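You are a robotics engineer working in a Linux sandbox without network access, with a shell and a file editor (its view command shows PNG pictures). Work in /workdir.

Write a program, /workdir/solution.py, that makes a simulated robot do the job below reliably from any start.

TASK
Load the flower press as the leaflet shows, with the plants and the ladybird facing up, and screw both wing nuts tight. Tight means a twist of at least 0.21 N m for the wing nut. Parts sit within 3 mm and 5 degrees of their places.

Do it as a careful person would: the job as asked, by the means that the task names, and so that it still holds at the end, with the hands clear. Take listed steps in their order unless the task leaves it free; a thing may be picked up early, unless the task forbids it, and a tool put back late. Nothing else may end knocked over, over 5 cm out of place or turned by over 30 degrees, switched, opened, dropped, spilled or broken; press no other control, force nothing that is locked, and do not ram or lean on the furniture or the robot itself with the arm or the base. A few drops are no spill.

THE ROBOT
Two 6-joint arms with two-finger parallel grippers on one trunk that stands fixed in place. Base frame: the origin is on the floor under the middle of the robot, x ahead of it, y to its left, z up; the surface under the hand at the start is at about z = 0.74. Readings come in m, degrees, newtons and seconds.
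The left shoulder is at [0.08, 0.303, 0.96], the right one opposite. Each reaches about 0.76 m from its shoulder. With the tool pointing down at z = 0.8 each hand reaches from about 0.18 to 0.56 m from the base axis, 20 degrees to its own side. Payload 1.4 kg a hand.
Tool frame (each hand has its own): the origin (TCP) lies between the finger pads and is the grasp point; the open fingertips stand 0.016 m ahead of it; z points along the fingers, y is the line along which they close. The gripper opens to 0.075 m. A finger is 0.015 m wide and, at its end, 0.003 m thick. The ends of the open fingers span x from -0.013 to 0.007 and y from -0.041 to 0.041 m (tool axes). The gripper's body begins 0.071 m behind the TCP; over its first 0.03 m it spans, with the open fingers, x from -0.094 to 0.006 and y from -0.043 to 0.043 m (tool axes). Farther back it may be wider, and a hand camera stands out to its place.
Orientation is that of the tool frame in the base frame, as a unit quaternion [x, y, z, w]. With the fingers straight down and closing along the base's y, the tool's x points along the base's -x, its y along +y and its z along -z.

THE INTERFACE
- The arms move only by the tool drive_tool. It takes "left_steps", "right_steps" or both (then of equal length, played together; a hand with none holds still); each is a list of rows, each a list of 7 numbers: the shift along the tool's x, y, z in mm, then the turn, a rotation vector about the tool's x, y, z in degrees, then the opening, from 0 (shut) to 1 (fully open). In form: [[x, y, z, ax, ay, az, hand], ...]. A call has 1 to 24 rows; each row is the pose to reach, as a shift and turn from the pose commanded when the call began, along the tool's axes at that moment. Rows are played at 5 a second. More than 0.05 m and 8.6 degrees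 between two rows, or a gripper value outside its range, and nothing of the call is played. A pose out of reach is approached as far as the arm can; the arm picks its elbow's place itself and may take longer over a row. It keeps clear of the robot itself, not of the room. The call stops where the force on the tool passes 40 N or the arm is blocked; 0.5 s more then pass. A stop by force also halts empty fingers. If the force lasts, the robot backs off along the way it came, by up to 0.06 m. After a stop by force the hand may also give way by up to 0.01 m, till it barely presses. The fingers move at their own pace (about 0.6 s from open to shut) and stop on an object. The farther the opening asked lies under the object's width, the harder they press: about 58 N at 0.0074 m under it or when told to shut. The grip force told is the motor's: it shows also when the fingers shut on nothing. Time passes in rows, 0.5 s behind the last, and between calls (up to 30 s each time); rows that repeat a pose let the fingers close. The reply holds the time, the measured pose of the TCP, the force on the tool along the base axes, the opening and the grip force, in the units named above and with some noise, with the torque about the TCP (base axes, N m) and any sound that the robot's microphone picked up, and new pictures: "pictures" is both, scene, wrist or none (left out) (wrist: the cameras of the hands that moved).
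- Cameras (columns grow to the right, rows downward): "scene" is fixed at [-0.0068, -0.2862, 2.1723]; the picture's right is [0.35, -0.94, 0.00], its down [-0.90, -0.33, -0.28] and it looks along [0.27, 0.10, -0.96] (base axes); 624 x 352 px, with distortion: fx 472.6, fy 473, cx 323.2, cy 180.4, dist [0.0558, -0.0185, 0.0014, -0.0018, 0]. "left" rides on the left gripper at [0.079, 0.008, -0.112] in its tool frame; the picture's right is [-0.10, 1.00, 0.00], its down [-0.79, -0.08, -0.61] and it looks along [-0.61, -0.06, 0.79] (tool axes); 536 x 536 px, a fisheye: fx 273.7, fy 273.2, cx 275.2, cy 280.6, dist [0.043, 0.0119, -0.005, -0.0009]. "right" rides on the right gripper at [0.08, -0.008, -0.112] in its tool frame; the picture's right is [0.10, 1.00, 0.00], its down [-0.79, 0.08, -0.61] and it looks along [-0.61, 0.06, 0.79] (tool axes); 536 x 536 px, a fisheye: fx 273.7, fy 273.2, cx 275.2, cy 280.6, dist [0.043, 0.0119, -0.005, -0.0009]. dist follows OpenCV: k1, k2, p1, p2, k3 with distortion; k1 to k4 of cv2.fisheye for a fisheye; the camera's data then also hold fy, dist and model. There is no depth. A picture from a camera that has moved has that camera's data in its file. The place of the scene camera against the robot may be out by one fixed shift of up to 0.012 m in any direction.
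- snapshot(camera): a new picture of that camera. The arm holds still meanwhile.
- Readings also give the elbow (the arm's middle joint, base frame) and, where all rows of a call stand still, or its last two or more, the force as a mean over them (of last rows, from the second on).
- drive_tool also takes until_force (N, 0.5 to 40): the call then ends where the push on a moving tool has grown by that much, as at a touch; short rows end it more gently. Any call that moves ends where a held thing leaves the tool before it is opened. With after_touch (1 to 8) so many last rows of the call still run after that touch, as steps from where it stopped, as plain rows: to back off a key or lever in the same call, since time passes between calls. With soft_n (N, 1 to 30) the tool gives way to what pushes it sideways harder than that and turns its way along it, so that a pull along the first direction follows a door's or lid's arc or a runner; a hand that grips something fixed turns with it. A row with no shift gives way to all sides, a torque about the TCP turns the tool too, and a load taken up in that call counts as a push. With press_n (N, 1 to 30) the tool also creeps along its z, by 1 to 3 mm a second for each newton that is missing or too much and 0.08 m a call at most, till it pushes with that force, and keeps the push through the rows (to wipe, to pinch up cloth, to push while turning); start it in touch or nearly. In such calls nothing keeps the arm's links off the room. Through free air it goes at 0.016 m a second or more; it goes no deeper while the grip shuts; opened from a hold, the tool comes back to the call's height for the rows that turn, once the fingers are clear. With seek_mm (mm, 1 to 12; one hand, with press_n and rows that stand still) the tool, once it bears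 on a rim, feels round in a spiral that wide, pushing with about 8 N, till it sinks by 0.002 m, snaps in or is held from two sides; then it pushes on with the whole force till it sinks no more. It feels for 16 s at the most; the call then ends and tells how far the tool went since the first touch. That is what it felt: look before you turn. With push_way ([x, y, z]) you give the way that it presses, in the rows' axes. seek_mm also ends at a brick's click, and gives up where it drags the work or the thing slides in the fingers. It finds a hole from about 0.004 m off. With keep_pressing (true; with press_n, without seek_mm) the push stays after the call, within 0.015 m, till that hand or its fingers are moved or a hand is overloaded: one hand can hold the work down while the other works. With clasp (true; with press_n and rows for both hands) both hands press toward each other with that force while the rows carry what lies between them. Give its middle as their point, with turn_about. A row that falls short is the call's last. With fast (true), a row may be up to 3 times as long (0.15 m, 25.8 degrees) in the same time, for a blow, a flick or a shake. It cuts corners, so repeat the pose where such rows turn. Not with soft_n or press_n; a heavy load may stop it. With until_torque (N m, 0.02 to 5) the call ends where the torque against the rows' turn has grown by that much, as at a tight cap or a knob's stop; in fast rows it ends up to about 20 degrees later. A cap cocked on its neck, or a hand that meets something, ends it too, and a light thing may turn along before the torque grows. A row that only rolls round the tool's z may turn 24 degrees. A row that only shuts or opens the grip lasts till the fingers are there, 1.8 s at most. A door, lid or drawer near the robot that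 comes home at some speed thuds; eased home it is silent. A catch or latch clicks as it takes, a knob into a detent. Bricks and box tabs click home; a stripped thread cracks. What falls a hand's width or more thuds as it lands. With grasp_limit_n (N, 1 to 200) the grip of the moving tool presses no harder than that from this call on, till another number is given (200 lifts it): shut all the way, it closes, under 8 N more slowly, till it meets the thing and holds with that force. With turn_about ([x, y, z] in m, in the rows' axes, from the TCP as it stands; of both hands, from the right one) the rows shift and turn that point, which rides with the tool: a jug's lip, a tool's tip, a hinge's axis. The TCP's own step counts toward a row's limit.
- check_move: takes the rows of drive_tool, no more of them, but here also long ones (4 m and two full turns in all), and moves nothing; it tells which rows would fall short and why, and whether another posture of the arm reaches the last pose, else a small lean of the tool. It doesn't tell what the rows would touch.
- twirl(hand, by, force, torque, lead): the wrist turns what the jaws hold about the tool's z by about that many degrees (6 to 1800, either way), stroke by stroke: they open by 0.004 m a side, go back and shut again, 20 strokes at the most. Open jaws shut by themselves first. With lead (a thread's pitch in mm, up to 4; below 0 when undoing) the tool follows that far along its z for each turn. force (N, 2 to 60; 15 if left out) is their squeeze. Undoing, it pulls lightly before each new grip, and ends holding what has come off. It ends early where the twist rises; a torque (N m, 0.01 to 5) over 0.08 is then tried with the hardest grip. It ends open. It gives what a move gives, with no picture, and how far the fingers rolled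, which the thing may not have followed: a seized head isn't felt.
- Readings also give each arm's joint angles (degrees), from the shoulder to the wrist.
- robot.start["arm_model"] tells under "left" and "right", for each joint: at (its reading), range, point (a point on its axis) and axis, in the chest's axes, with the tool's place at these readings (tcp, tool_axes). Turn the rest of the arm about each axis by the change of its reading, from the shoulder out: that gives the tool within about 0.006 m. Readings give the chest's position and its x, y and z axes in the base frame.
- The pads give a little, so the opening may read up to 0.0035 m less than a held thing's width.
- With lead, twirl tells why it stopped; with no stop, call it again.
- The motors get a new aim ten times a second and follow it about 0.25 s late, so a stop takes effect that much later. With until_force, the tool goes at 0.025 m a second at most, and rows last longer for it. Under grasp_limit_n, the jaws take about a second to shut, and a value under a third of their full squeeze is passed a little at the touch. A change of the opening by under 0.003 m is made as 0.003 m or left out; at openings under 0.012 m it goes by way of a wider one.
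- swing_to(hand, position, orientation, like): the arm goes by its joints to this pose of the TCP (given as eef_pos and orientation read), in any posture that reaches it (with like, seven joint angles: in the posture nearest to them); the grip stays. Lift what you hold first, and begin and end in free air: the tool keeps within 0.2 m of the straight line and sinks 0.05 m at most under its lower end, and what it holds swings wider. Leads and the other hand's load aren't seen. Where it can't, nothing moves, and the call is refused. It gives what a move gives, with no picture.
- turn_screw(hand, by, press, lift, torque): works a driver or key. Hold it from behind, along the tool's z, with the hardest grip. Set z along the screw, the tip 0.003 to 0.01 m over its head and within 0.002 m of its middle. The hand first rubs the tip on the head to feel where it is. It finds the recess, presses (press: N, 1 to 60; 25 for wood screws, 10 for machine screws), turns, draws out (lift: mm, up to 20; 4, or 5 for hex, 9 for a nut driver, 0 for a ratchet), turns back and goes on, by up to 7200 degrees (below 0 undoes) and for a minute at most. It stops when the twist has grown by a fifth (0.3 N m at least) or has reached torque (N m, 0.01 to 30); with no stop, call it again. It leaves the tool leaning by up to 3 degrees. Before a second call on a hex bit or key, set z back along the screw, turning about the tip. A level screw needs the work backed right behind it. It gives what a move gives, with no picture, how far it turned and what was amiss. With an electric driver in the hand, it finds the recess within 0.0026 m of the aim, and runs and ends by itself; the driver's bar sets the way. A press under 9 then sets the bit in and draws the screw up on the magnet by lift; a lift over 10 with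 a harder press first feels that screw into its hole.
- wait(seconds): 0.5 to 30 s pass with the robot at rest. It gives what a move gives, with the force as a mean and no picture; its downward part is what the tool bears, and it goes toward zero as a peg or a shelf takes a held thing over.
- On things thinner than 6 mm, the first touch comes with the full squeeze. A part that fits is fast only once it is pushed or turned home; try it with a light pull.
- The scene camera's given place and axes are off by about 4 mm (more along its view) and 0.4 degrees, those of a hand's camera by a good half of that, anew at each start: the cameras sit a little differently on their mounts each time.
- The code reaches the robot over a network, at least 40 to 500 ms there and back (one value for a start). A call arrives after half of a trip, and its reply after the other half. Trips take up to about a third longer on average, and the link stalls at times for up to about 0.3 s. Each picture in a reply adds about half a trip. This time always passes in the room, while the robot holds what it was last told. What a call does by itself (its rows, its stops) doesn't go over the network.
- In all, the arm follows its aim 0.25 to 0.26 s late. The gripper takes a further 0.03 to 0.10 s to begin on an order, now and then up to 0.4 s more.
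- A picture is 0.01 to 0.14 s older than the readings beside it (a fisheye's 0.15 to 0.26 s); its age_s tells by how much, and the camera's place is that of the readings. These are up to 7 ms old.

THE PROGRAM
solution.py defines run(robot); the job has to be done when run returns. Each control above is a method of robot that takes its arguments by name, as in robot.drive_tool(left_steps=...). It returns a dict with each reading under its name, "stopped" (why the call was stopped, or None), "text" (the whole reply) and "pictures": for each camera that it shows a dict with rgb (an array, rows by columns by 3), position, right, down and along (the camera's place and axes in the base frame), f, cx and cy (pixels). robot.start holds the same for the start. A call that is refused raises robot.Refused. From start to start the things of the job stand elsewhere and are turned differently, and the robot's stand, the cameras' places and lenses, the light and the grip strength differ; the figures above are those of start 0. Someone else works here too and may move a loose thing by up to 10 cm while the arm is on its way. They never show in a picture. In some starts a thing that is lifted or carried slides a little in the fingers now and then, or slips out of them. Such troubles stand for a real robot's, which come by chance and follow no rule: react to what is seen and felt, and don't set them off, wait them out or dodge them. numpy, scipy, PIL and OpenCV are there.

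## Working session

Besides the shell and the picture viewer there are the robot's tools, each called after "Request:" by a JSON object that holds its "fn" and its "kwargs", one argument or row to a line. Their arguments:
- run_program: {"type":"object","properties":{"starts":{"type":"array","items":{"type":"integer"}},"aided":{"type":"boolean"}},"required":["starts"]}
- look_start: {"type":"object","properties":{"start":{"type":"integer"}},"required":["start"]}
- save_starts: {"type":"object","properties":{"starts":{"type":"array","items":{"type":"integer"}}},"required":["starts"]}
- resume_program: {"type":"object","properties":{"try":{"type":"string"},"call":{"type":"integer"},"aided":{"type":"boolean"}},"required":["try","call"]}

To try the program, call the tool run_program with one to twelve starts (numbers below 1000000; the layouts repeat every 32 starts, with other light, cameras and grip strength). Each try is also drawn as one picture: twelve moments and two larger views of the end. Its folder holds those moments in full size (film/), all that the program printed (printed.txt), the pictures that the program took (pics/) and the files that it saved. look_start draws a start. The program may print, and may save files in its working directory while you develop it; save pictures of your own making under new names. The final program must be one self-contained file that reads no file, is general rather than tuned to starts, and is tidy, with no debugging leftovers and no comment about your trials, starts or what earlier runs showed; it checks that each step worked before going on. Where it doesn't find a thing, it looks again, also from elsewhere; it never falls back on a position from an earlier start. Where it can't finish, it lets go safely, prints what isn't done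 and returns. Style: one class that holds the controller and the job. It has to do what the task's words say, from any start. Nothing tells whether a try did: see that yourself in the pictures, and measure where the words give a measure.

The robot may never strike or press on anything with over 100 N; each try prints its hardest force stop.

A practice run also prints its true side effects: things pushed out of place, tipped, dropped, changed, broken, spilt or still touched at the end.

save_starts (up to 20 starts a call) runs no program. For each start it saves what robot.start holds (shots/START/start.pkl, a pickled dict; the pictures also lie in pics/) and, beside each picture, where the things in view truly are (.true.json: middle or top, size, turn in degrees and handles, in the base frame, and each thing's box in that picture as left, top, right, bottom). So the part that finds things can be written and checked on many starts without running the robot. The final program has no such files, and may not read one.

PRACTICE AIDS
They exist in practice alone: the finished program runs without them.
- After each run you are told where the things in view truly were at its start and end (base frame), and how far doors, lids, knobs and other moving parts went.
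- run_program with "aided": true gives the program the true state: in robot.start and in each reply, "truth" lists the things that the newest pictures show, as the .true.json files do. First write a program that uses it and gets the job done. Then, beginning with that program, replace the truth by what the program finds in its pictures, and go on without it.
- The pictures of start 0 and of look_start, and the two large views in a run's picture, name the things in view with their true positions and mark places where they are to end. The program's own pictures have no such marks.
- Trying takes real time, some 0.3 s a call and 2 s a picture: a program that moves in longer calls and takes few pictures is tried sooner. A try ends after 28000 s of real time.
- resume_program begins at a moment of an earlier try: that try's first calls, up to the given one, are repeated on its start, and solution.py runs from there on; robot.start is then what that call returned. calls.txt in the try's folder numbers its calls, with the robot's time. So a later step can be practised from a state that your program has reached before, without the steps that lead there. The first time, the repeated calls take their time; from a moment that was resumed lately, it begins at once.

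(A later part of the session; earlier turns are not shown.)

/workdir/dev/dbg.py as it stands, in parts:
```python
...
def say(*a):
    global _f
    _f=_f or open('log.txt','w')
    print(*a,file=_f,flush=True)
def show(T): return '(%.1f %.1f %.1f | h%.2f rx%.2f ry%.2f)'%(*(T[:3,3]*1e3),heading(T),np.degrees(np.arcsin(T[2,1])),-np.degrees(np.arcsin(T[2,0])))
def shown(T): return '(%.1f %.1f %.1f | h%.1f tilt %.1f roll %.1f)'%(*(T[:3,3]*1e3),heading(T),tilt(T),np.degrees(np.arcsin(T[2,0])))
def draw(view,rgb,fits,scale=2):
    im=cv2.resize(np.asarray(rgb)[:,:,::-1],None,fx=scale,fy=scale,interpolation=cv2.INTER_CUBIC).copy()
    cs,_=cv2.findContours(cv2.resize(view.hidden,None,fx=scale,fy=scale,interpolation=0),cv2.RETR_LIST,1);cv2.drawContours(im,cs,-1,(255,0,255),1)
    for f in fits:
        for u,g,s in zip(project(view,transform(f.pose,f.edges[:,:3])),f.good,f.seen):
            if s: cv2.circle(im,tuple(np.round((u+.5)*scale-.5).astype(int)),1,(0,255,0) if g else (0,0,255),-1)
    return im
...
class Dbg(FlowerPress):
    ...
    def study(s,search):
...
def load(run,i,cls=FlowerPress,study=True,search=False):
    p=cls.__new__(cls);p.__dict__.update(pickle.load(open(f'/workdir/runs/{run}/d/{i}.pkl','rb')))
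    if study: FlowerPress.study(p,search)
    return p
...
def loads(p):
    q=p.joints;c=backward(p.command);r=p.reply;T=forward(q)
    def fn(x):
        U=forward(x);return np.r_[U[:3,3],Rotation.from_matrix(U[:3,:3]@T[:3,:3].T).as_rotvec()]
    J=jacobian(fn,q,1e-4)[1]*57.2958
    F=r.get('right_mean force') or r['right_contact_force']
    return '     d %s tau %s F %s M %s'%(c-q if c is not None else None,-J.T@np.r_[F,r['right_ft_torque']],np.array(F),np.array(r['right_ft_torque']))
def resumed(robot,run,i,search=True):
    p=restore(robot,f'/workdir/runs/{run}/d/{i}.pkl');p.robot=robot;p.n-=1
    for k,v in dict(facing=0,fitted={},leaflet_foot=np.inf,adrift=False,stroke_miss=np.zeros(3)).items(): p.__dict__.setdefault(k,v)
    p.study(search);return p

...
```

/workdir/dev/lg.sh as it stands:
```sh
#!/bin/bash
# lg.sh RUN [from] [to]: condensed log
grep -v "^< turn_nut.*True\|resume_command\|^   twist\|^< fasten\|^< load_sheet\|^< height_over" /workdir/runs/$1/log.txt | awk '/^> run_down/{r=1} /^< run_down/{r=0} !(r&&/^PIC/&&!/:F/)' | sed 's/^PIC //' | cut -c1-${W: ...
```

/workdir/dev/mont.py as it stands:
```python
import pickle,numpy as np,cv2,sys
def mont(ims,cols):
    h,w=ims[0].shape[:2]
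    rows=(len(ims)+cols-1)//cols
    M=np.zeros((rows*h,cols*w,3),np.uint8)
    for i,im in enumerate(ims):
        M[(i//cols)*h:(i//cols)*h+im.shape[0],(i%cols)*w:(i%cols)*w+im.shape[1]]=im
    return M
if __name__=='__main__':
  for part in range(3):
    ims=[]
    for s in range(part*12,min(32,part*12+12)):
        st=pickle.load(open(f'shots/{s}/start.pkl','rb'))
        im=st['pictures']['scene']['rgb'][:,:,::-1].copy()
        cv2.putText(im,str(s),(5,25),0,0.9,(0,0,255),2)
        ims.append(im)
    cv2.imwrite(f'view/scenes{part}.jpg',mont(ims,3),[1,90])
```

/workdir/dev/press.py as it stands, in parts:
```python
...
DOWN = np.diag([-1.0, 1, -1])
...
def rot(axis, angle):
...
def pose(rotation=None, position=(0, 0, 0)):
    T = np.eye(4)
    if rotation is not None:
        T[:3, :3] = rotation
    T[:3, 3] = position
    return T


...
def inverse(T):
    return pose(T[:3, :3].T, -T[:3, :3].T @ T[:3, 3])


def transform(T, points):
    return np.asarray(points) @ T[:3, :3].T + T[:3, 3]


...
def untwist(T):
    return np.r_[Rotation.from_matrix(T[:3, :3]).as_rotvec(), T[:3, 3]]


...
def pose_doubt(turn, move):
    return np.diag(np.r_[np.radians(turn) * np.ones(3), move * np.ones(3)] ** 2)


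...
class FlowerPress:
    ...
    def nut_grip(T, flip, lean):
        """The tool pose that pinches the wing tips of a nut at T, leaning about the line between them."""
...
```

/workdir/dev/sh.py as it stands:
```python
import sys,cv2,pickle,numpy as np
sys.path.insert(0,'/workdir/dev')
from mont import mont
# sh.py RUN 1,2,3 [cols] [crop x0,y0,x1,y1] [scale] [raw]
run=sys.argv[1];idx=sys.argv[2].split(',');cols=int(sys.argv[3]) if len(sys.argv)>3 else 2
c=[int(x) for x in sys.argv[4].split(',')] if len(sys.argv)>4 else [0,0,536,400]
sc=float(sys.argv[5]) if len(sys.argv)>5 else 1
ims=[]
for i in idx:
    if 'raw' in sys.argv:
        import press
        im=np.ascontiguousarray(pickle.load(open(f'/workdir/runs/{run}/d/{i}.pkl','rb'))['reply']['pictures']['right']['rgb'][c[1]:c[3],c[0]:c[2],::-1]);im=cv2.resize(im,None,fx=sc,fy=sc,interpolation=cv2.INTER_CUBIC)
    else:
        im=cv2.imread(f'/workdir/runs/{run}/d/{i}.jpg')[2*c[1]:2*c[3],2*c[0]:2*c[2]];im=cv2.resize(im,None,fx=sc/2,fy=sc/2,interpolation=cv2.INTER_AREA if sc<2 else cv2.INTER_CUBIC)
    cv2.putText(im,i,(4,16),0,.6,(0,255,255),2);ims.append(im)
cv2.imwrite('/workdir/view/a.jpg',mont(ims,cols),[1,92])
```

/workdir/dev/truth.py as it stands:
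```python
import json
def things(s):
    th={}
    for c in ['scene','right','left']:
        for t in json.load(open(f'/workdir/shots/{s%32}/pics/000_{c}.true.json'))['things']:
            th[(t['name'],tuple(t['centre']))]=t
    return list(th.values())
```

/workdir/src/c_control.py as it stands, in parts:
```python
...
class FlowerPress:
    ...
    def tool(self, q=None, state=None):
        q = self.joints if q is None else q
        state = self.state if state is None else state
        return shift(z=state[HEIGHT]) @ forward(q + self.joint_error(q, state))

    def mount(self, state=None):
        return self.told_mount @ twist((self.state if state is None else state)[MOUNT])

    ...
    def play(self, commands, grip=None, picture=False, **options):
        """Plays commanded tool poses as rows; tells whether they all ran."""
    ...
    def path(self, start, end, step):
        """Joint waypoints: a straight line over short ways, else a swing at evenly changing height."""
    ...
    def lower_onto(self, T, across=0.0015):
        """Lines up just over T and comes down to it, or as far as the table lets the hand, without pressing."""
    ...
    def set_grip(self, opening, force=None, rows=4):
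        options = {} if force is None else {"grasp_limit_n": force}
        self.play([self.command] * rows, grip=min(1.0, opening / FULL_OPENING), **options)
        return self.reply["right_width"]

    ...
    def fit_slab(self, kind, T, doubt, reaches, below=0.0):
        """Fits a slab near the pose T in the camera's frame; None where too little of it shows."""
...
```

```bash
cd /workdir; echo 41; dev/lg.sh 031_start41 | head -20; echo 40; dev/lg.sh 031_start40 | head -40; echo 50; dev/lg.sh 031_start50 | sed -n 7,80p | grep -v "^   "; python - <<'E'
import sys;sys.path.insert(0,'dev')
from truth import things
for s in (7,8,9,18): print(s,[(t['name'][:5],t['centre'][:2]) for t in things(s) if t['name'] in('daisy blotter','flower press base')])
E
```

```text
41
> survey 0
1 c 2 t4 base:T(0.92,0) card:T(0.95,2) card:T(0.96,1) nut:T(0.99,70) B 446 -331 -180
2 c 4 t10 base:T(0.95,0) card:T(0.93,3) fern:T(0.96,1) nut:T(0.82,78) B 450 -331 -180
3 c 6 t15 base:T(0.94,2) card:T(0.94,1) card:T(0.99,1) fern:T(0.99,0) dais:T(1.00,0) nut:T(0.99,73) nut:T(0.80,76) B 450 -330 -180
4 c 8 t20 base:N card:T(0.99,1) dais:T(0.99,0) lady:T(0.99,0) nut:T(0.91,73) B 451 -330 -180
< survey 8 None
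> load_sheet 8 daisy
> slide_sheet 8 daisy 
5 c 10 t27 base:N card:T(1.00,0) dais:T(0.90,2) lady:T(0.99,1) B 452 -330 -180
6 c 17 t43 base:N card:T(0.99,3) lady:T(0.97,0) dais:T(0.96,0) B 452 -330 -180
< slide_sheet 17 None
> put_away 17
< put_away 19 None
    nut (378.3 -113.2 746.7 | h-42.7 tilt 91.3 roll -2.2) True 0
    nut (467.2 -596.0 746.8 | h100.0 tilt 90.0 roll 1.5) True 0
    base (452.3 -330.2 740.0 | h-179.91 rx0.00 ry-0.00)
    card (484.7 -83.4 752.0 | h-76.20 rx0.00 ry-0.00)
    card (510.3 -471.3 752.0 | h-75.33 rx0.00 ry-0.00)
    fern (597.3 -448.4 752.0 | h-75.39 rx0.00 ry-0.00)
    ladybird (659.4 -40.7 752.0 | h-76.34 rx0.00 ry-0.00)
40
> survey 0
1 c 2 t4 card:T(0.96,1) base:T(1.00,3) card:T(1.00,0) nut:T(0.96,69) B 462 -176 -7
2 c 4 t10 base:N card:T(0.90,3) fern:T(0.94,0) nut:T(0.97,78) B 461 -176 -7
3 c 6 t16 card:T(0.91,1) base:T(0.85,1) card:T(0.98,1) fern:T(0.99,1) dais:T(0.96,0) lady:T(0.96,0) nut:T(0.92,74) nut:T(0.94,76) B 459 -176 -7
4 c 8 t21 card:T(0.95,6) base:T(0.93,6) dais:T(0.95,1) lady:T(0.86,2) B 460 -176 -7
< survey 8 None
> load_sheet 8 daisy
5 c 10 t27 card:T(0.95,3) base:T(1.00,6) dais:T(0.96,10) lady:T(0.96,11) B 464 -175 -7
< pick_sheet 15 True
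  call 16 t 40.8 tool (498.2 -58.8 818.8 | h63.16 rx0.67 ry-7.79) w 0.031 F [3.6, 3.0, 0.0] -0.01 stopped in row 6 (right hand): the held thing left t
6 c 17 t42 card:T(0.95,2) base:T(0.94,2) lady:T(0.90,2) dais:F(0.50,-1) B 463 -175 -7
< thread_sheet 17 False
7 c 22 t52 card:T(0.94,2) base:T(0.90,1) lady:T(0.91,1) B 463 -175 -7
8 c 24 t58 card:T(0.94,1) base:T(0.94,5) lady:T(0.94,2) dais:T(0.93,2) B 463 -175 -7
9 c 26 t63 card:T(0.98,1) base:T(1.00,11) lady:T(0.98,7) dais:T(0.96,3) B 463 -174 -7
< pick_sheet 30 True
10 c 33 t80 card:T(1.00,3) base:T(0.97,3) nut:T(0.99,76) nut:T(0.92,73) dais:T(0.94,-1) B 463 -173 -7
11 c 35 t86 card:T(0.95,0) base:N card:T(0.94,8) lady:T(0.96,1) dais:T(0.91,-1) B 462 -174 -7
< thread_sheet 42 True
12 c 45 t107 card:T(0.97,1) base:T(0.98,3) card:T(0.93,10) lady:T(0.97,0) B 462 -174 -7
< sits_on_press 45 True
> load_sheet 45 card
13 c 47 t113 base:N card:T(0.93,17) fern:T(0.93,2) B 463 -174 -7
< pick_sheet 53 True
  call 54 t 130.5 tool (453.5 -230.2 818.0 | h-6.90 rx0.38 ry0.42) w 0.0268 F [1.1, 0.6, 0.3] -0.01 stopped in row 16 (right hand): the held thing lef
14 c 55 t132 card:T(0.90,4) base:T(1.00,3) fern:T(0.99,2) lady:T(0.96,4) nut:T(0.99,76) card:F(0.18,-1) B 463 -174 -7
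< thread_sheet 55 False
15 c 60 t144 card:T(0.95,11) base:T(1.00,3) lady:T(0.92,3) B 464 -174 -7
< pick_sheet 66 True
16 c 68 t163 base:T(1.00,5) card:T(0.94,-1) nut:T(0.97,83) card:F(0.67,-1) B 464 -174 -7
< thread_sheet 68 False
> put_away 70
< put_away 72 None
    nut (475.3 -274.3 745.6 | h-150.0 tilt 87.8 roll 1.1) True 1
    nut (482.7 -362.5 746.5 | h28.0 tilt 90.8 roll 0.4) True 0
    base (463.6 -173.6 740.0 | h-6.95 rx0.00 ry-0.00)
    fern (611.6 -529.3 752.0 | h-100.97 rx0.00 ry-0.00)
    ladybird (600.0 -46.4 752.0 | h-96.62 rx0.00 ry-0.00)
    card (489.1 -261.2 746.4 | h-25.07 rx-19.60 ry0.24)
   off [ 0.00  1.10 -0.65  2.56  0.92  0.37] sag [ 0.00  0.03  0.25  0.29  1.30  0.00] play [-0.14 -0.02 -0.05 -0.03 -0.02 -0.01] 
50
> load_sheet 8 daisy
5 c 10 t23 base:N card:T(0.99,3) dais:T(0.99,1) lady:T(0.98,1) B 573 -298 -3
< pick_sheet 15 True
6 c 17 t39 base:T(1.00,3) lady:T(0.96,1) dais:T(0.97,-1) B 573 -299 -3
7 c 19 t44 base:N fern:T(1.00,0) lady:T(0.96,1) dais:T(0.94,-1) B 573 -299 -3
8 c 36 t74 base:T(0.99,7) card:T(0.98,2) fern:T(0.99,1) lady:T(1.00,3) dais:T(0.98,-1) B 573 -299 -3
9 c 38 t79 base:N fern:T(0.98,0) lady:T(0.96,0) dais:T(0.96,-1) B 573 -299 -3
< thread_sheet 47 True
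10 c 50 t100 base:T(0.99,1) fern:T(1.00,0) lady:T(0.96,1) B 573 -299 -3
< sits_on_press 50 True
> load_sheet 50 card
11 c 52 t106 base:N card:T(0.99,3) fern:T(0.99,0) B 573 -299 -3
< pick_sheet 56 True
12 c 58 t121 base:T(1.00,1) fern:T(1.00,1) lady:T(0.99,1) card:T(0.92,-1) B 573 -299 -3
13 c 60 t126 base:N fern:T(1.00,0) lady:T(0.96,1) card:T(0.97,-1) B 573 -299 -3
< thread_sheet 68 True
14 c 71 t145 base:T(0.99,2) fern:T(0.98,0) lady:T(0.95,2) B 575 -300 -2
15 c 73 t149 base:T(0.99,13) fern:T(1.00,5) lady:T(0.96,7) B 574 -299 -2
< sits_on_press 73 True
> load_sheet 73 fern
> slide_sheet 73 fern 
16 c 75 t154 base:N fern:T(0.86,3) B 574 -299 -3
17 c 83 t172 base:N fern:T(0.98,1) B 574 -299 -3
< slide_sheet 83 None
18 c 86 t180 base:N fern:T(1.00,7) B 574 -299 -3
< pick_sheet 94 True
19 c 97 t202 base:T(1.00,3) lady:T(0.98,2) fern:T(0.97,-1) B 573 -299 -3
20 c 99 t207 base:N lady:T(0.99,0) fern:T(0.94,-1) B 573 -299 -3
< thread_sheet 114 True
21 c 117 t236 base:T(0.99,1) lady:T(0.99,1) B 572 -298 -3
< sits_on_press 117 True
> load_sheet 117 card
22 c 119 t241 base:N card:T(1.00,2) lady:T(0.95,2) B 572 -298 -3
< pick_sheet 123 True
23 c 125 t255 base:T(1.00,1) lady:T(0.96,1) card:T(0.85,-1) B 572 -298 -3
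24 c 127 t260 base:N lady:T(0.98,3) card:T(0.93,-1) B 572 -298 -3
< thread_sheet 138 True
25 c 141 t283 base:T(0.96,5) lady:T(0.98,1) B 570 -299 -2
< sits_on_press 141 True
> load_sheet 141 ladybird
26 c 143 t288 base:N lady:T(1.00,3) B 570 -299 -2
< pick_sheet 153 True
27 c 155 t311 base:T(0.97,2) lady:F(0.68,-1) B 570 -299 -2
< thread_sheet 155 False
28 c 159 t319 base:T(0.99,8) lady:T(0.96,-1) B 569 -299 -2
> slide_sheet 159 ladybird 
29 c 162 t327 base:T(0.78,13) lady:F(0.54,-1) B 570 -299 -2
30 c 165 t335 base:T(0.99,1) lady:T(0.97,-1) B 570 -299 -2
< slide_sheet 165 None
> slide_sheet 165 ladybird 
31 c 167 t340 base:N B 570 -299 -2
32 c 173 t352 base:T(0.98,7) lady:T(0.95,-1) B 571 -299 -2
< slide_sheet 173 None
> put_away 173
< put_away 175 None
7 [('flowe', [0.549, -0.205]), ('daisy', [0.459, -0.044])]
8 [('flowe', [0.473, -0.172]), ('daisy', [0.52, -0.035])]
9 [('flowe', [0.441, -0.333]), ('daisy', [0.562, -0.066])]
18 [('flowe', [0.57, -0.292]), ('daisy', [0.536, -0.127])]
```

```bash
cd /workdir && python - <<'E'
import sys;sys.path.insert(0,'dev')
import cv2
from mont import mont
L=[('031_start40',14),('031_start40',16),('031_start50',27),('031_start50',28),('031_start50',29),('031_start50',32)]
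ims=[]
for r,i in L:
    im=cv2.imread(f'runs/{r}/d/{i}.jpg')[100:800];im=cv2.resize(im,None,fx=.6,fy=.6,interpolation=cv2.INTER_AREA);cv2.putText(im,f'{r} {i}',(4,16),0,.6,(0,255,255),2);ims.append(im)
cv2.imwrite('view/a.jpg',mont(ims,3),[1,90])
E
dev/lg.sh 031_start39 | sed -n '/read_facing/,$p' | head -40
```

```text
> read_facing 172
33 c 174 t378 base:T(1.00,1) B 552 -215 -155
34 c 176 t382 base:T(0.93,13) B 552 -215 -155
< read_facing 176 None
> fasten 176 1
35 c 178 t387 base:T(0.97,3) B 552 -215 -155
> pick_nut 178 nut 0 -40
36 c 181 t395 base:F(0.66,-1) nut:T(0.93,83) B 552 -215 -155
< pick_nut 189 False
> pick_nut 189 nut 0 -40
37 c 191 t415 base:F(0.67,-1) nut:T(0.99,81) B 552 -215 -155
< pick_nut 191 False
> pick_nut 191 nut 0 -40
38 c 193 t420 base:T(0.72,8) nut:T(0.91,80) B 552 -215 -155
< pick_nut 201 False
> pick_nut 201 nut 0 -40
39 c 203 t439 base:T(0.73,6) B 552 -215 -155
< pick_nut 203 False
40 c 205 t446 base:N nut:T(1.00,82) nut:T(1.00,80) B 552 -215 -155
41 c 207 t451 base:N nut:T(1.00,78) nut:T(0.97,83) B 552 -215 -155
> pick_nut 207 nut 0 -40
42 c 210 t460 base:F(0.66,-1) nut:T(0.88,81) B 552 -215 -155
  call 216 t 470.5 tool (373.4 -311.0 758.6 | h-54.74 rx0.10 ry-40.56) w 0.0166 F [-0.9, 0.3, 0.7] 0.02 stopped in row 1 (right hand): the held thing 
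< pick_nut 218 False
> pick_nut 218 nut 0 -40
43 c 222 t480 base:F(0.67,-1) nut:T(0.91,89) B 552 -215 -155
< pick_nut 222 False
> pick_nut 222 nut 0 -40
44 c 224 t485 base:T(0.73,8) nut:T(0.89,89) B 552 -215 -155
< pick_nut 234 False
> pick_nut 234 nut 0 -40
45 c 236 t508 base:F(0.64,-1) nut:T(0.88,89) B 552 -215 -155
< pick_nut 243 False
> pick_nut 243 nut 0 -40
46 c 245 t526 base:T(0.73,3) nut:T(0.88,88) B 552 -215 -155
< pick_nut 253 False
> pick_nut 253 nut 0 -40
47 c 255 t546 base:T(0.71,6) nut:T(0.89,88) B 552 -215 -155
< pick_nut 262 False
> pick_nut 262 nut 0 -40
```

View /workdir/view/a.jpg

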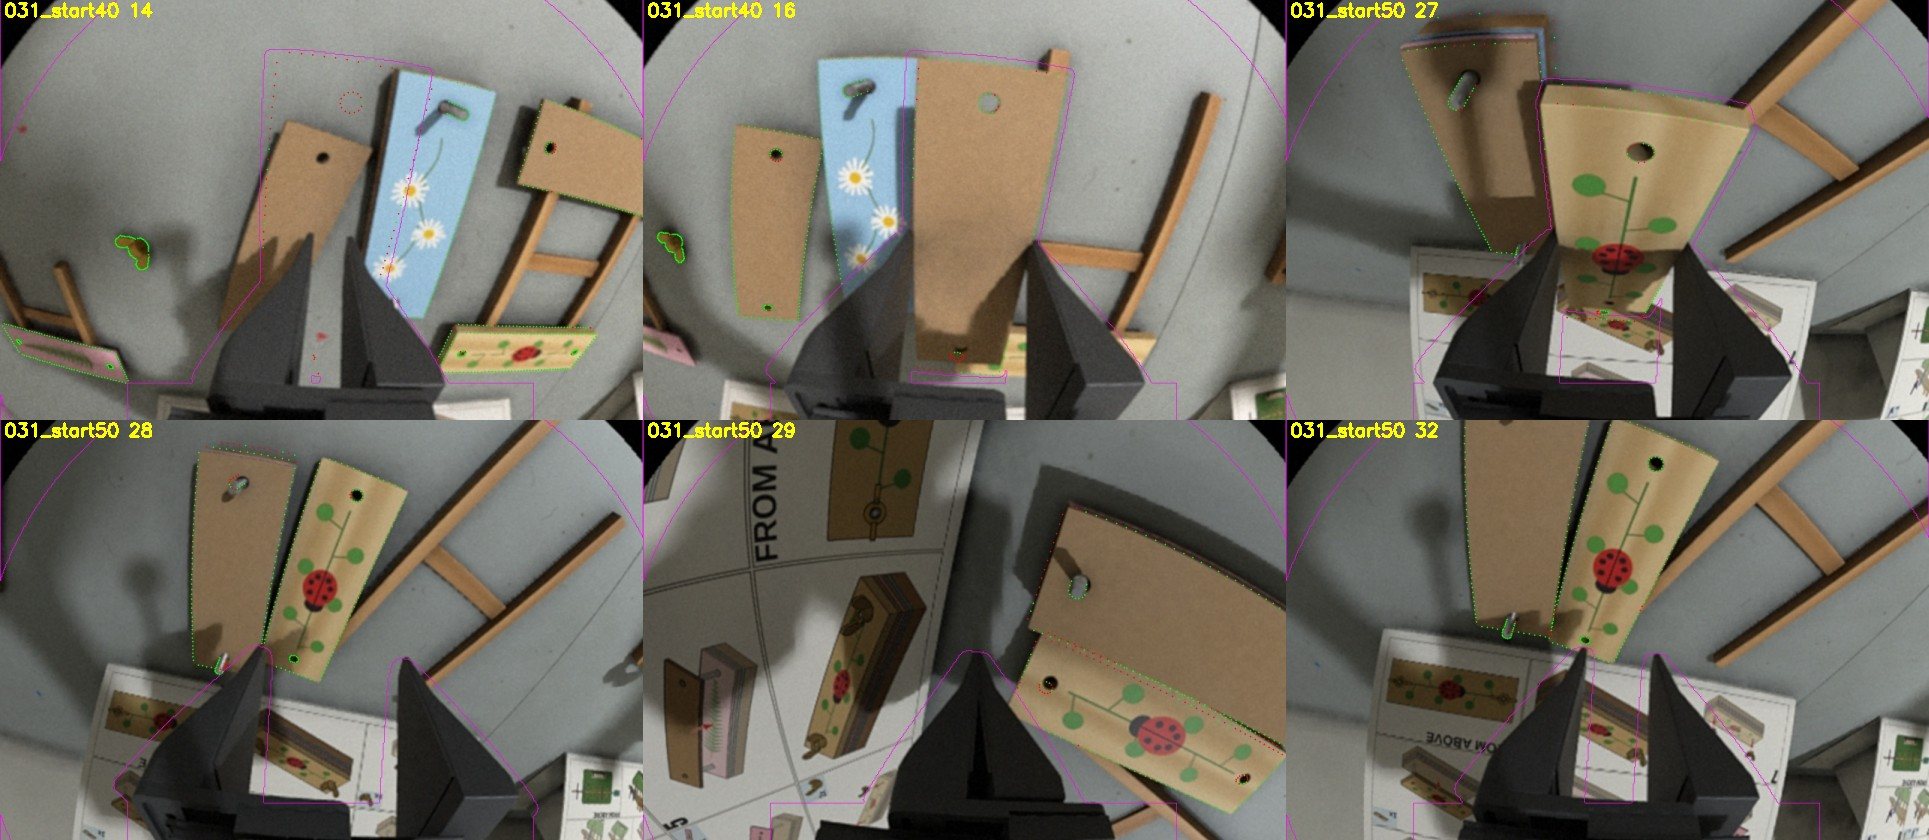

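```bash
cd /workdir && python - <<'E'
import sys;sys.path.insert(0,'dev')
from dbg import *
from mont import mont
ims=[]
for r,i in [('031_start40',16),('031_start50',27)]:
    p=load(r,i);h=p.held;f=h.fit
    print(r,f.score,f.seen.sum(),f.good.sum(),shown(pose(DOWN)@p.mount()@h.in_camera),shown(pose(DOWN)@p.mount()@f.pose))
    g=p.fit_slab(h.kind,f.pose,pose_doubt(4.,.005),(5,3));print(g and g.score)
    ims.append(draw(p.view,p.reply['pictures']['right']['rgb'],[f],3)[250:1130,500:1300])
for i in (36,38):
    im=cv2.imread(f'runs/031_start39/d/{i}.jpg')[300:740,350:750];ims.append(cv2.resize(im,None,fx=2,fy=2,interpolation=cv2.INTER_CUBIC))
    p=load('031_start39',i,search=True);print([shown(n.pose) for n in p.nuts],show(p.tool()@pose(DOWN)))
cv2.imwrite('view/a.jpg',cv2.resize(mont(ims,2),None,fx=.8,fy=.8,interpolation=cv2.INTER_AREA),[1,90])
E
sed -n 178,192p runs/031_start39/calls.txt | cut -c1-250; tail -12 runs/031_start39/log.txt | cut -c1-200
```

```text
031_start40 0.6701030927835051 97 65 (3.3 0.1 -11.2 | h179.9 tilt 0.1 roll 0.1) (4.3 0.6 -14.8 | h179.2 tilt 3.3 roll -2.8)
None
031_start50 0.6846846846846847 111 76 (1.2 0.9 -19.5 | h179.7 tilt 29.7 roll 29.7) (3.5 -1.4 -16.7 | h178.0 tilt 27.0 roll 26.9)
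None
['(376.8 -299.2 747.6 | h-149.8 tilt 92.2 roll -1.0)', '(443.4 -393.0 746.5 | h-75.8 tilt 91.4 roll 4.3)'] (365.4 -280.8 775.2 | h-61.53 rx-0.41 ry-39.64)
['(391.3 -302.2 747.9 | h-154.0 tilt 90.8 roll -17.5)'] (380.2 -277.6 777.1 | h-63.97 rx0.01 ry-39.37)
178 387.2 s drive_tool
179 392.9 s drive_tool
180 394.0 s drive_tool
181 395.1 s drive_tool
182 397.6 s drive_tool
183 399.1 s drive_tool
184 401.1 s drive_tool
185 402.8 s drive_tool
186 403.9 s drive_tool
187 407.4 s drive_tool
188 409.1 s drive_tool
189 411.0 s drive_tool
190 413.9 s drive_tool
191 415.1 s drive_tool
192 418.7 s drive_tool
> pick_nut 336 nut 0 -40
PIC 56 c 338 t716 base:F(0.69,-1) nut:T(0.88,88) B 552 -215 -155
< pick_nut 347 False
> pick_nut 347 nut 0 -40
PIC 57 c 349 t737 base:T(0.72,3) nut:T(0.89,89) B 552 -215 -155
< pick_nut 357 False
> put_away 357
< put_away 359 None
    nut (385.0 -331.9 750.4 | h-149.4 tilt 118.2 roll -0.6) True 0
    base (552.1 -214.8 740.0 | h-154.65 rx0.00 ry-0.00)
   off [-0.59 -0.51  0.28 -1.04  0.93 -2.50] sag [ 0.00  0.08  0.06  0.51  2.72  0.00] play [-0.09 -0.05 -0.01  0.01 -0.05 -0.02] 
   mount [ 0.33  0.17  0.05  0.61  0.17  0.93] +- [ 0.11  0.18  0.22  0.66  0.76  0.71] h 0.5 lag [-0.35 -1.13 -0.66 -0.62 -0.85 -0.69] [ 0.31  0.83  0.34  0.67  0.88  0.78]
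```

View /workdir/view/a.jpg

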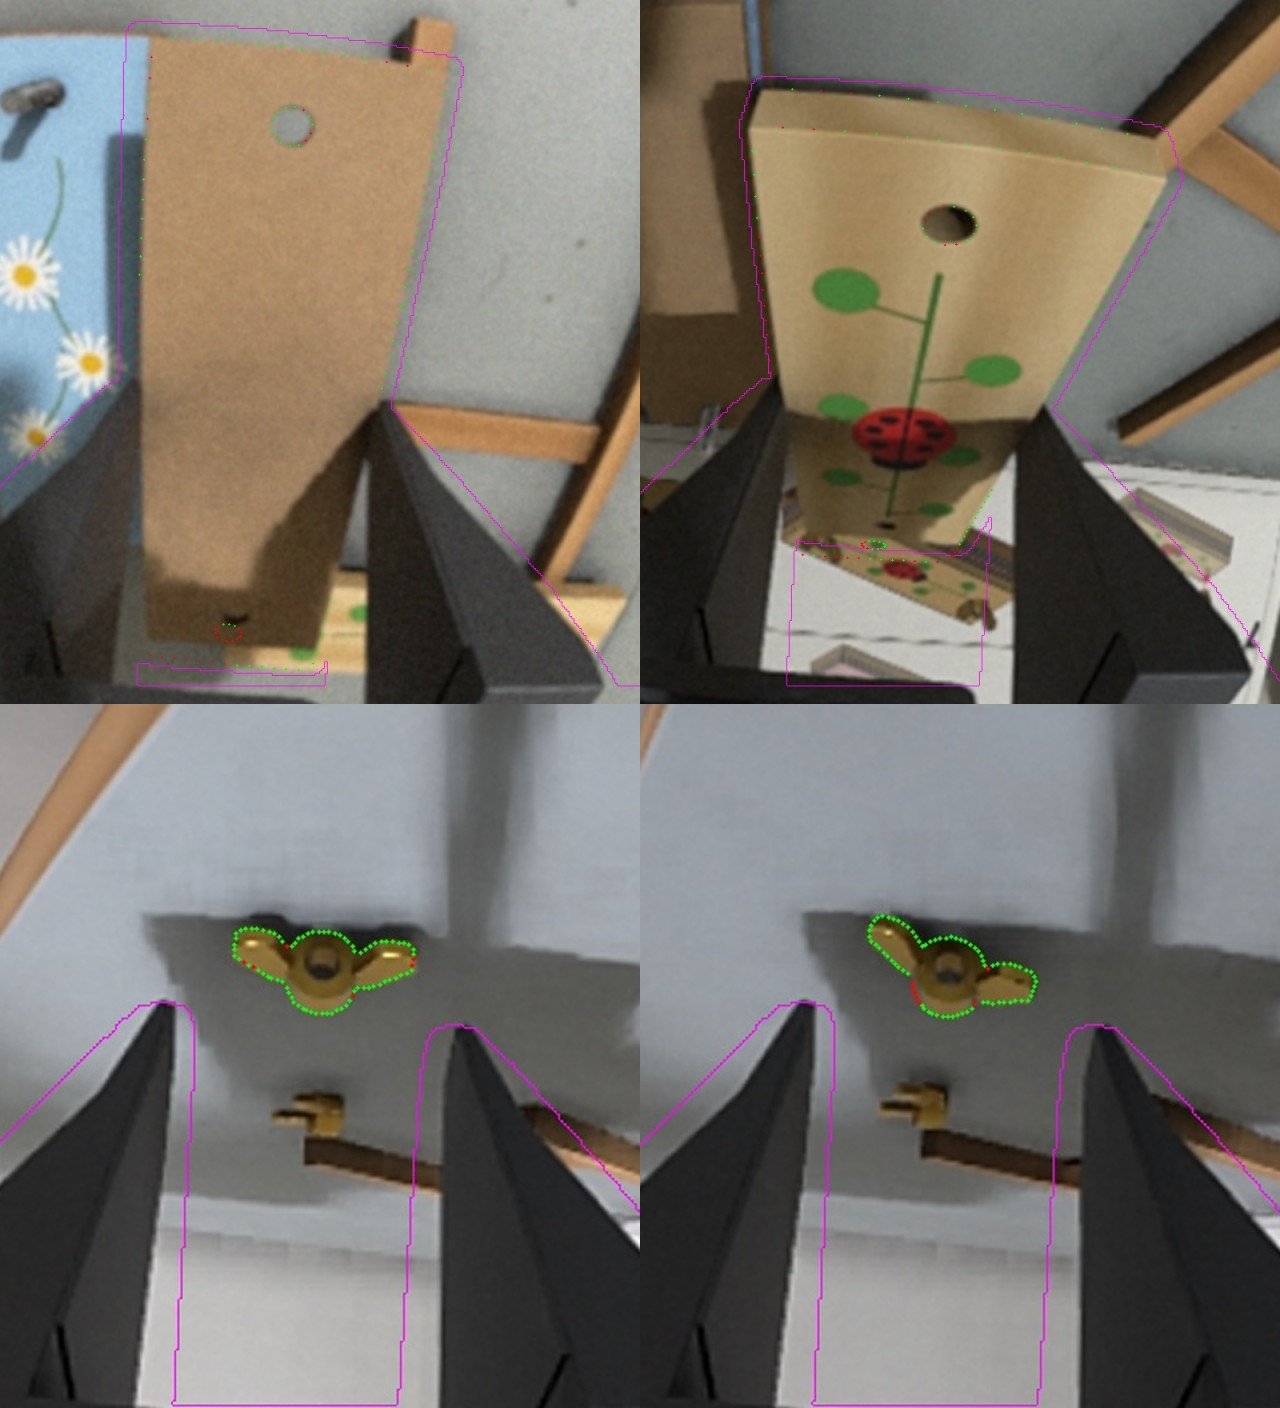

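```bash
cd /workdir && cat > solution.py <<'E'
import sys;sys.path.insert(0,'/workdir/dev')
from dbg import *
import traceback,time
def run(robot):
    p=resumed(robot,'031_start39',36);p.verbose=True
    try:
        nut=min(p.nuts,key=lambda n:n.pose[0,3]);say(shown(nut.pose))
        if nut.pose[:2,1]@p.tool()[:2,0]<0 and 0: nut.pose=nut.pose@pose(rot('z',180))
        g=min((p.nut_grip(nut.pose,f,-40) for f in (0,180)),key=lambda g:np.linalg.norm(untwist(inverse(g)@p.tool())))
        say('grasp',show(g@pose(DOWN)),'nut in tool',transform(inverse(g)@nut.pose,[[-.016,0,.013],[.016,0,.013],[0,0,0]])*1e3)
        p.lower_onto(g);p.play([p.command]*2,picture=True);p.study(True);say(loads(p))
        say('nut in tool',transform(inverse(p.tool())@nut.pose,[[-.016,0,.013],[.016,0,.013],[0,0,0]])*1e3)
        for w in (.04,.035,.031,.027):
            p.set_grip(w,40,3);p.play([p.command]*2,picture=True);p.study(False)
    except Exception:
        say(traceback.format_exc());print(traceback.format_exc()[-300:])
E
```

```text
(no output)
```

Request:
{"fn": "resume_program", "kwargs": {
  "try": "031_start39",
  "call": 181
}}

```text
start 39: the program ran to its end; ended at 417 s after 14 calls; force stops 0; side effects: none; picture: runs/032_start39/film.png
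truly, at the start (base frame, m): flower press base middle [0.549, -0.205, 0.762], turned -154.0 degrees; daisy blotter middle [0.459, -0.044, 0.753], turned -90.0 degrees; corrugated card middle [0.509, -0.402, 0.754], turned -101.0 degrees; fern blotter middle [0.598, -0.42, 0.753], turned -101.0 degrees; corrugated card middle [0.369, -0.044, 0.754], turned -90.0 degrees; ladybird board middle [0.549, -0.044, 0.756], turned -90.0 degrees; wing nut middle [0.368, -0.286, 0.747], turned -150.0 degrees; wing nut middle [0.429, -0.387, 0.747], turned -75.0 degrees; stubby screwdriver middle [0.333, 0.271, 0.792], turned 86.0 degrees; cross screw middle [0.333, 0.37, 0.752], turned 90.0 degrees; cross screw middle [0.333, 0.33, 0.752], turned 110.0 degrees; fittings stand middle [0.333, 0.379, 0.758], turned -90.0 degrees; name plate middle [0.333, 0.475, 0.762], turned -90.0 degrees; dinosaur stand middle [0.464, 0.42, 0.748], turned -90.0 degrees; tail spike piece middle [0.432, 0.185, 0.768], turned 0.0 degrees; orange rib middle [0.478, 0.185, 0.793], turned 0.0 degrees
truly, at the end (base frame, m): flower press base middle [0.547, -0.206, 0.762], turned -154.0 degrees; daisy blotter middle [0.547, -0.205, 0.755], turned -154.0 degrees; corrugated card middle [0.547, -0.207, 0.759], turned 26.0 degrees; fern blotter middle [0.546, -0.205, 0.762], turned -154.0 degrees; corrugated card middle [0.548, -0.205, 0.766], turned -154.0 degrees; ladybird board middle [0.547, -0.206, 0.772], turned -154.0 degrees; wing nut middle [0.374, -0.282, 0.746], turned -147.0 degrees; wing nut middle [0.429, -0.387, 0.747], turned -75.0 degrees; stubby screwdriver middle [0.333, 0.271, 0.792], turned 86.0 degrees; cross screw middle [0.333, 0.37, 0.752], turned 90.0 degrees; cross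 screw middle [0.333, 0.33, 0.752], turned 110.0 degrees; fittings stand middle [0.333, 0.379, 0.758], turned -90.0 degrees; name plate middle [0.333, 0.475, 0.762], turned -90.0 degrees; drying rest middle [0.553, -0.411, 0.746], turned -101.0 degrees; drying rest middle [0.459, -0.044, 0.746], turned -90.0 degrees; dinosaur stand middle [0.464, 0.42, 0.748], turned -90.0 degrees
```

```bash
cd /workdir && cut -c1-190 runs/032_start39/log.txt; python dev/sh.py 032_start39 37,38,39,40 2 180,170,380,330 4 raw
```

```text
PIC 35 c 181 t395 base:F(0.66,-1) nut:T(0.93,83) B 552 -215 -155
(376.8 -299.2 747.6 | h-149.8 tilt 92.2 roll -1.0)
grasp (364.5 -278.1 753.9 | h-59.79 rx0.00 ry-40.00) nut in tool [[ -4.56  16.00  12.29]
 [ -4.19 -16.00  12.71]
 [-14.65  -0.01  20.46]]
  call 182 t 397.7 tool (361.5 -279.1 757.6 | h-59.51 rx-0.72 ry-39.77) w 0.0476 F [-0.9, -0.3, 3.5] -0.04  
  call 183 t 399.2 tool (365.1 -276.9 758.5 | h-60.02 rx0.17 ry-40.22) w 0.0476 F [-0.2, -1.8, -0.4] 0.03  
  call 184 t 401.1 tool (365.7 -277.5 757.0 | h-59.59 rx0.14 ry-40.21) w 0.0476 F [-0.5, 1.6, 7.4] -0.11  
  call 185 t 402.8 tool (365.9 -277.5 757.0 | h-59.75 rx0.22 ry-40.23) w 0.0478 F [-1.4, 0.8, 7.5] 0.0  
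  call 186 t 403.9 tool (366.2 -277.3 757.4 | h-59.62 rx0.17 ry-40.26) w 0.0476 F [-1.8, 1.0, 0.9] -0.07  
  call 187 t 405.0 tool (366.2 -277.3 757.4 | h-59.62 rx0.17 ry-40.26) w 0.0476 F [-1.0, 0.4, 1.0] -0.04  
PIC 36 c 187 t405 base:F(0.69,-1) nut:T(0.86,65) B 552 -215 -155
     d [-0.07 -0.28 -0.36 -0.06 -0.14  0.06] tau [-0.19 -0.01 -0.48 -0.32  0.05  0.03] F [-1.74  0.62  1.10] M [-0.03  0.00 -0.04]
nut in tool [[ -3.62  14.32  15.71]
 [ -2.89 -17.67  15.09]
 [-13.44  -2.07  23.47]]
  call 188 t 407.0 tool (366.2 -277.4 757.5 | h-59.61 rx0.16 ry-40.30) w 0.0407 F [-0.5, -0.3, -0.7] -0.04  
  call 189 t 408.1 tool (366.2 -277.4 757.5 | h-59.61 rx0.16 ry-40.30) w 0.0407 F [-1.5, 0.0, -0.8] -0.03  
PIC 37 c 189 t408 base:T(0.71,30) B 551 -215 -154
  call 190 t 409.6 tool (367.4 -278.7 757.4 | h-59.93 rx0.13 ry-40.26) w 0.0347 F [-1.8, -0.7, -0.4] -0.04  
  call 191 t 410.7 tool (367.4 -278.7 757.4 | h-59.93 rx0.13 ry-40.26) w 0.0347 F [-1.0, -1.1, 0.1] -0.03  
PIC 38 c 191 t411 base:T(0.74,10) B 551 -215 -154
  call 192 t 412.1 tool (367.8 -278.7 757.5 | h-59.97 rx0.14 ry-40.20) w 0.0308 F [-0.4, -0.1, -0.6] -0.04  
  call 193 t 413.3 tool (367.8 -278.7 757.5 | h-59.96 rx0.14 ry-40.20) w 0.0308 F [-1.9, 0.7, 0.0] 0.0  
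PIC 39 c 193 t413 base:T(0.71,12) B 551 -215 -154
  call 194 t 415.5 tool (368.5 -278.4 758.6 | h-60.03 rx0.21 ry-40.17) w 0.0278 F [-0.5, -0.4, 0.2] 0.0  
  call 195 t 416.6 tool (368.5 -278.3 758.6 | h-60.02 rx0.21 ry-40.17) w 0.0278 F [-1.0, 0.4, -0.3] 0.0  
PIC 40 c 195 t417 base:T(0.75,18) B 551 -215 -154
```

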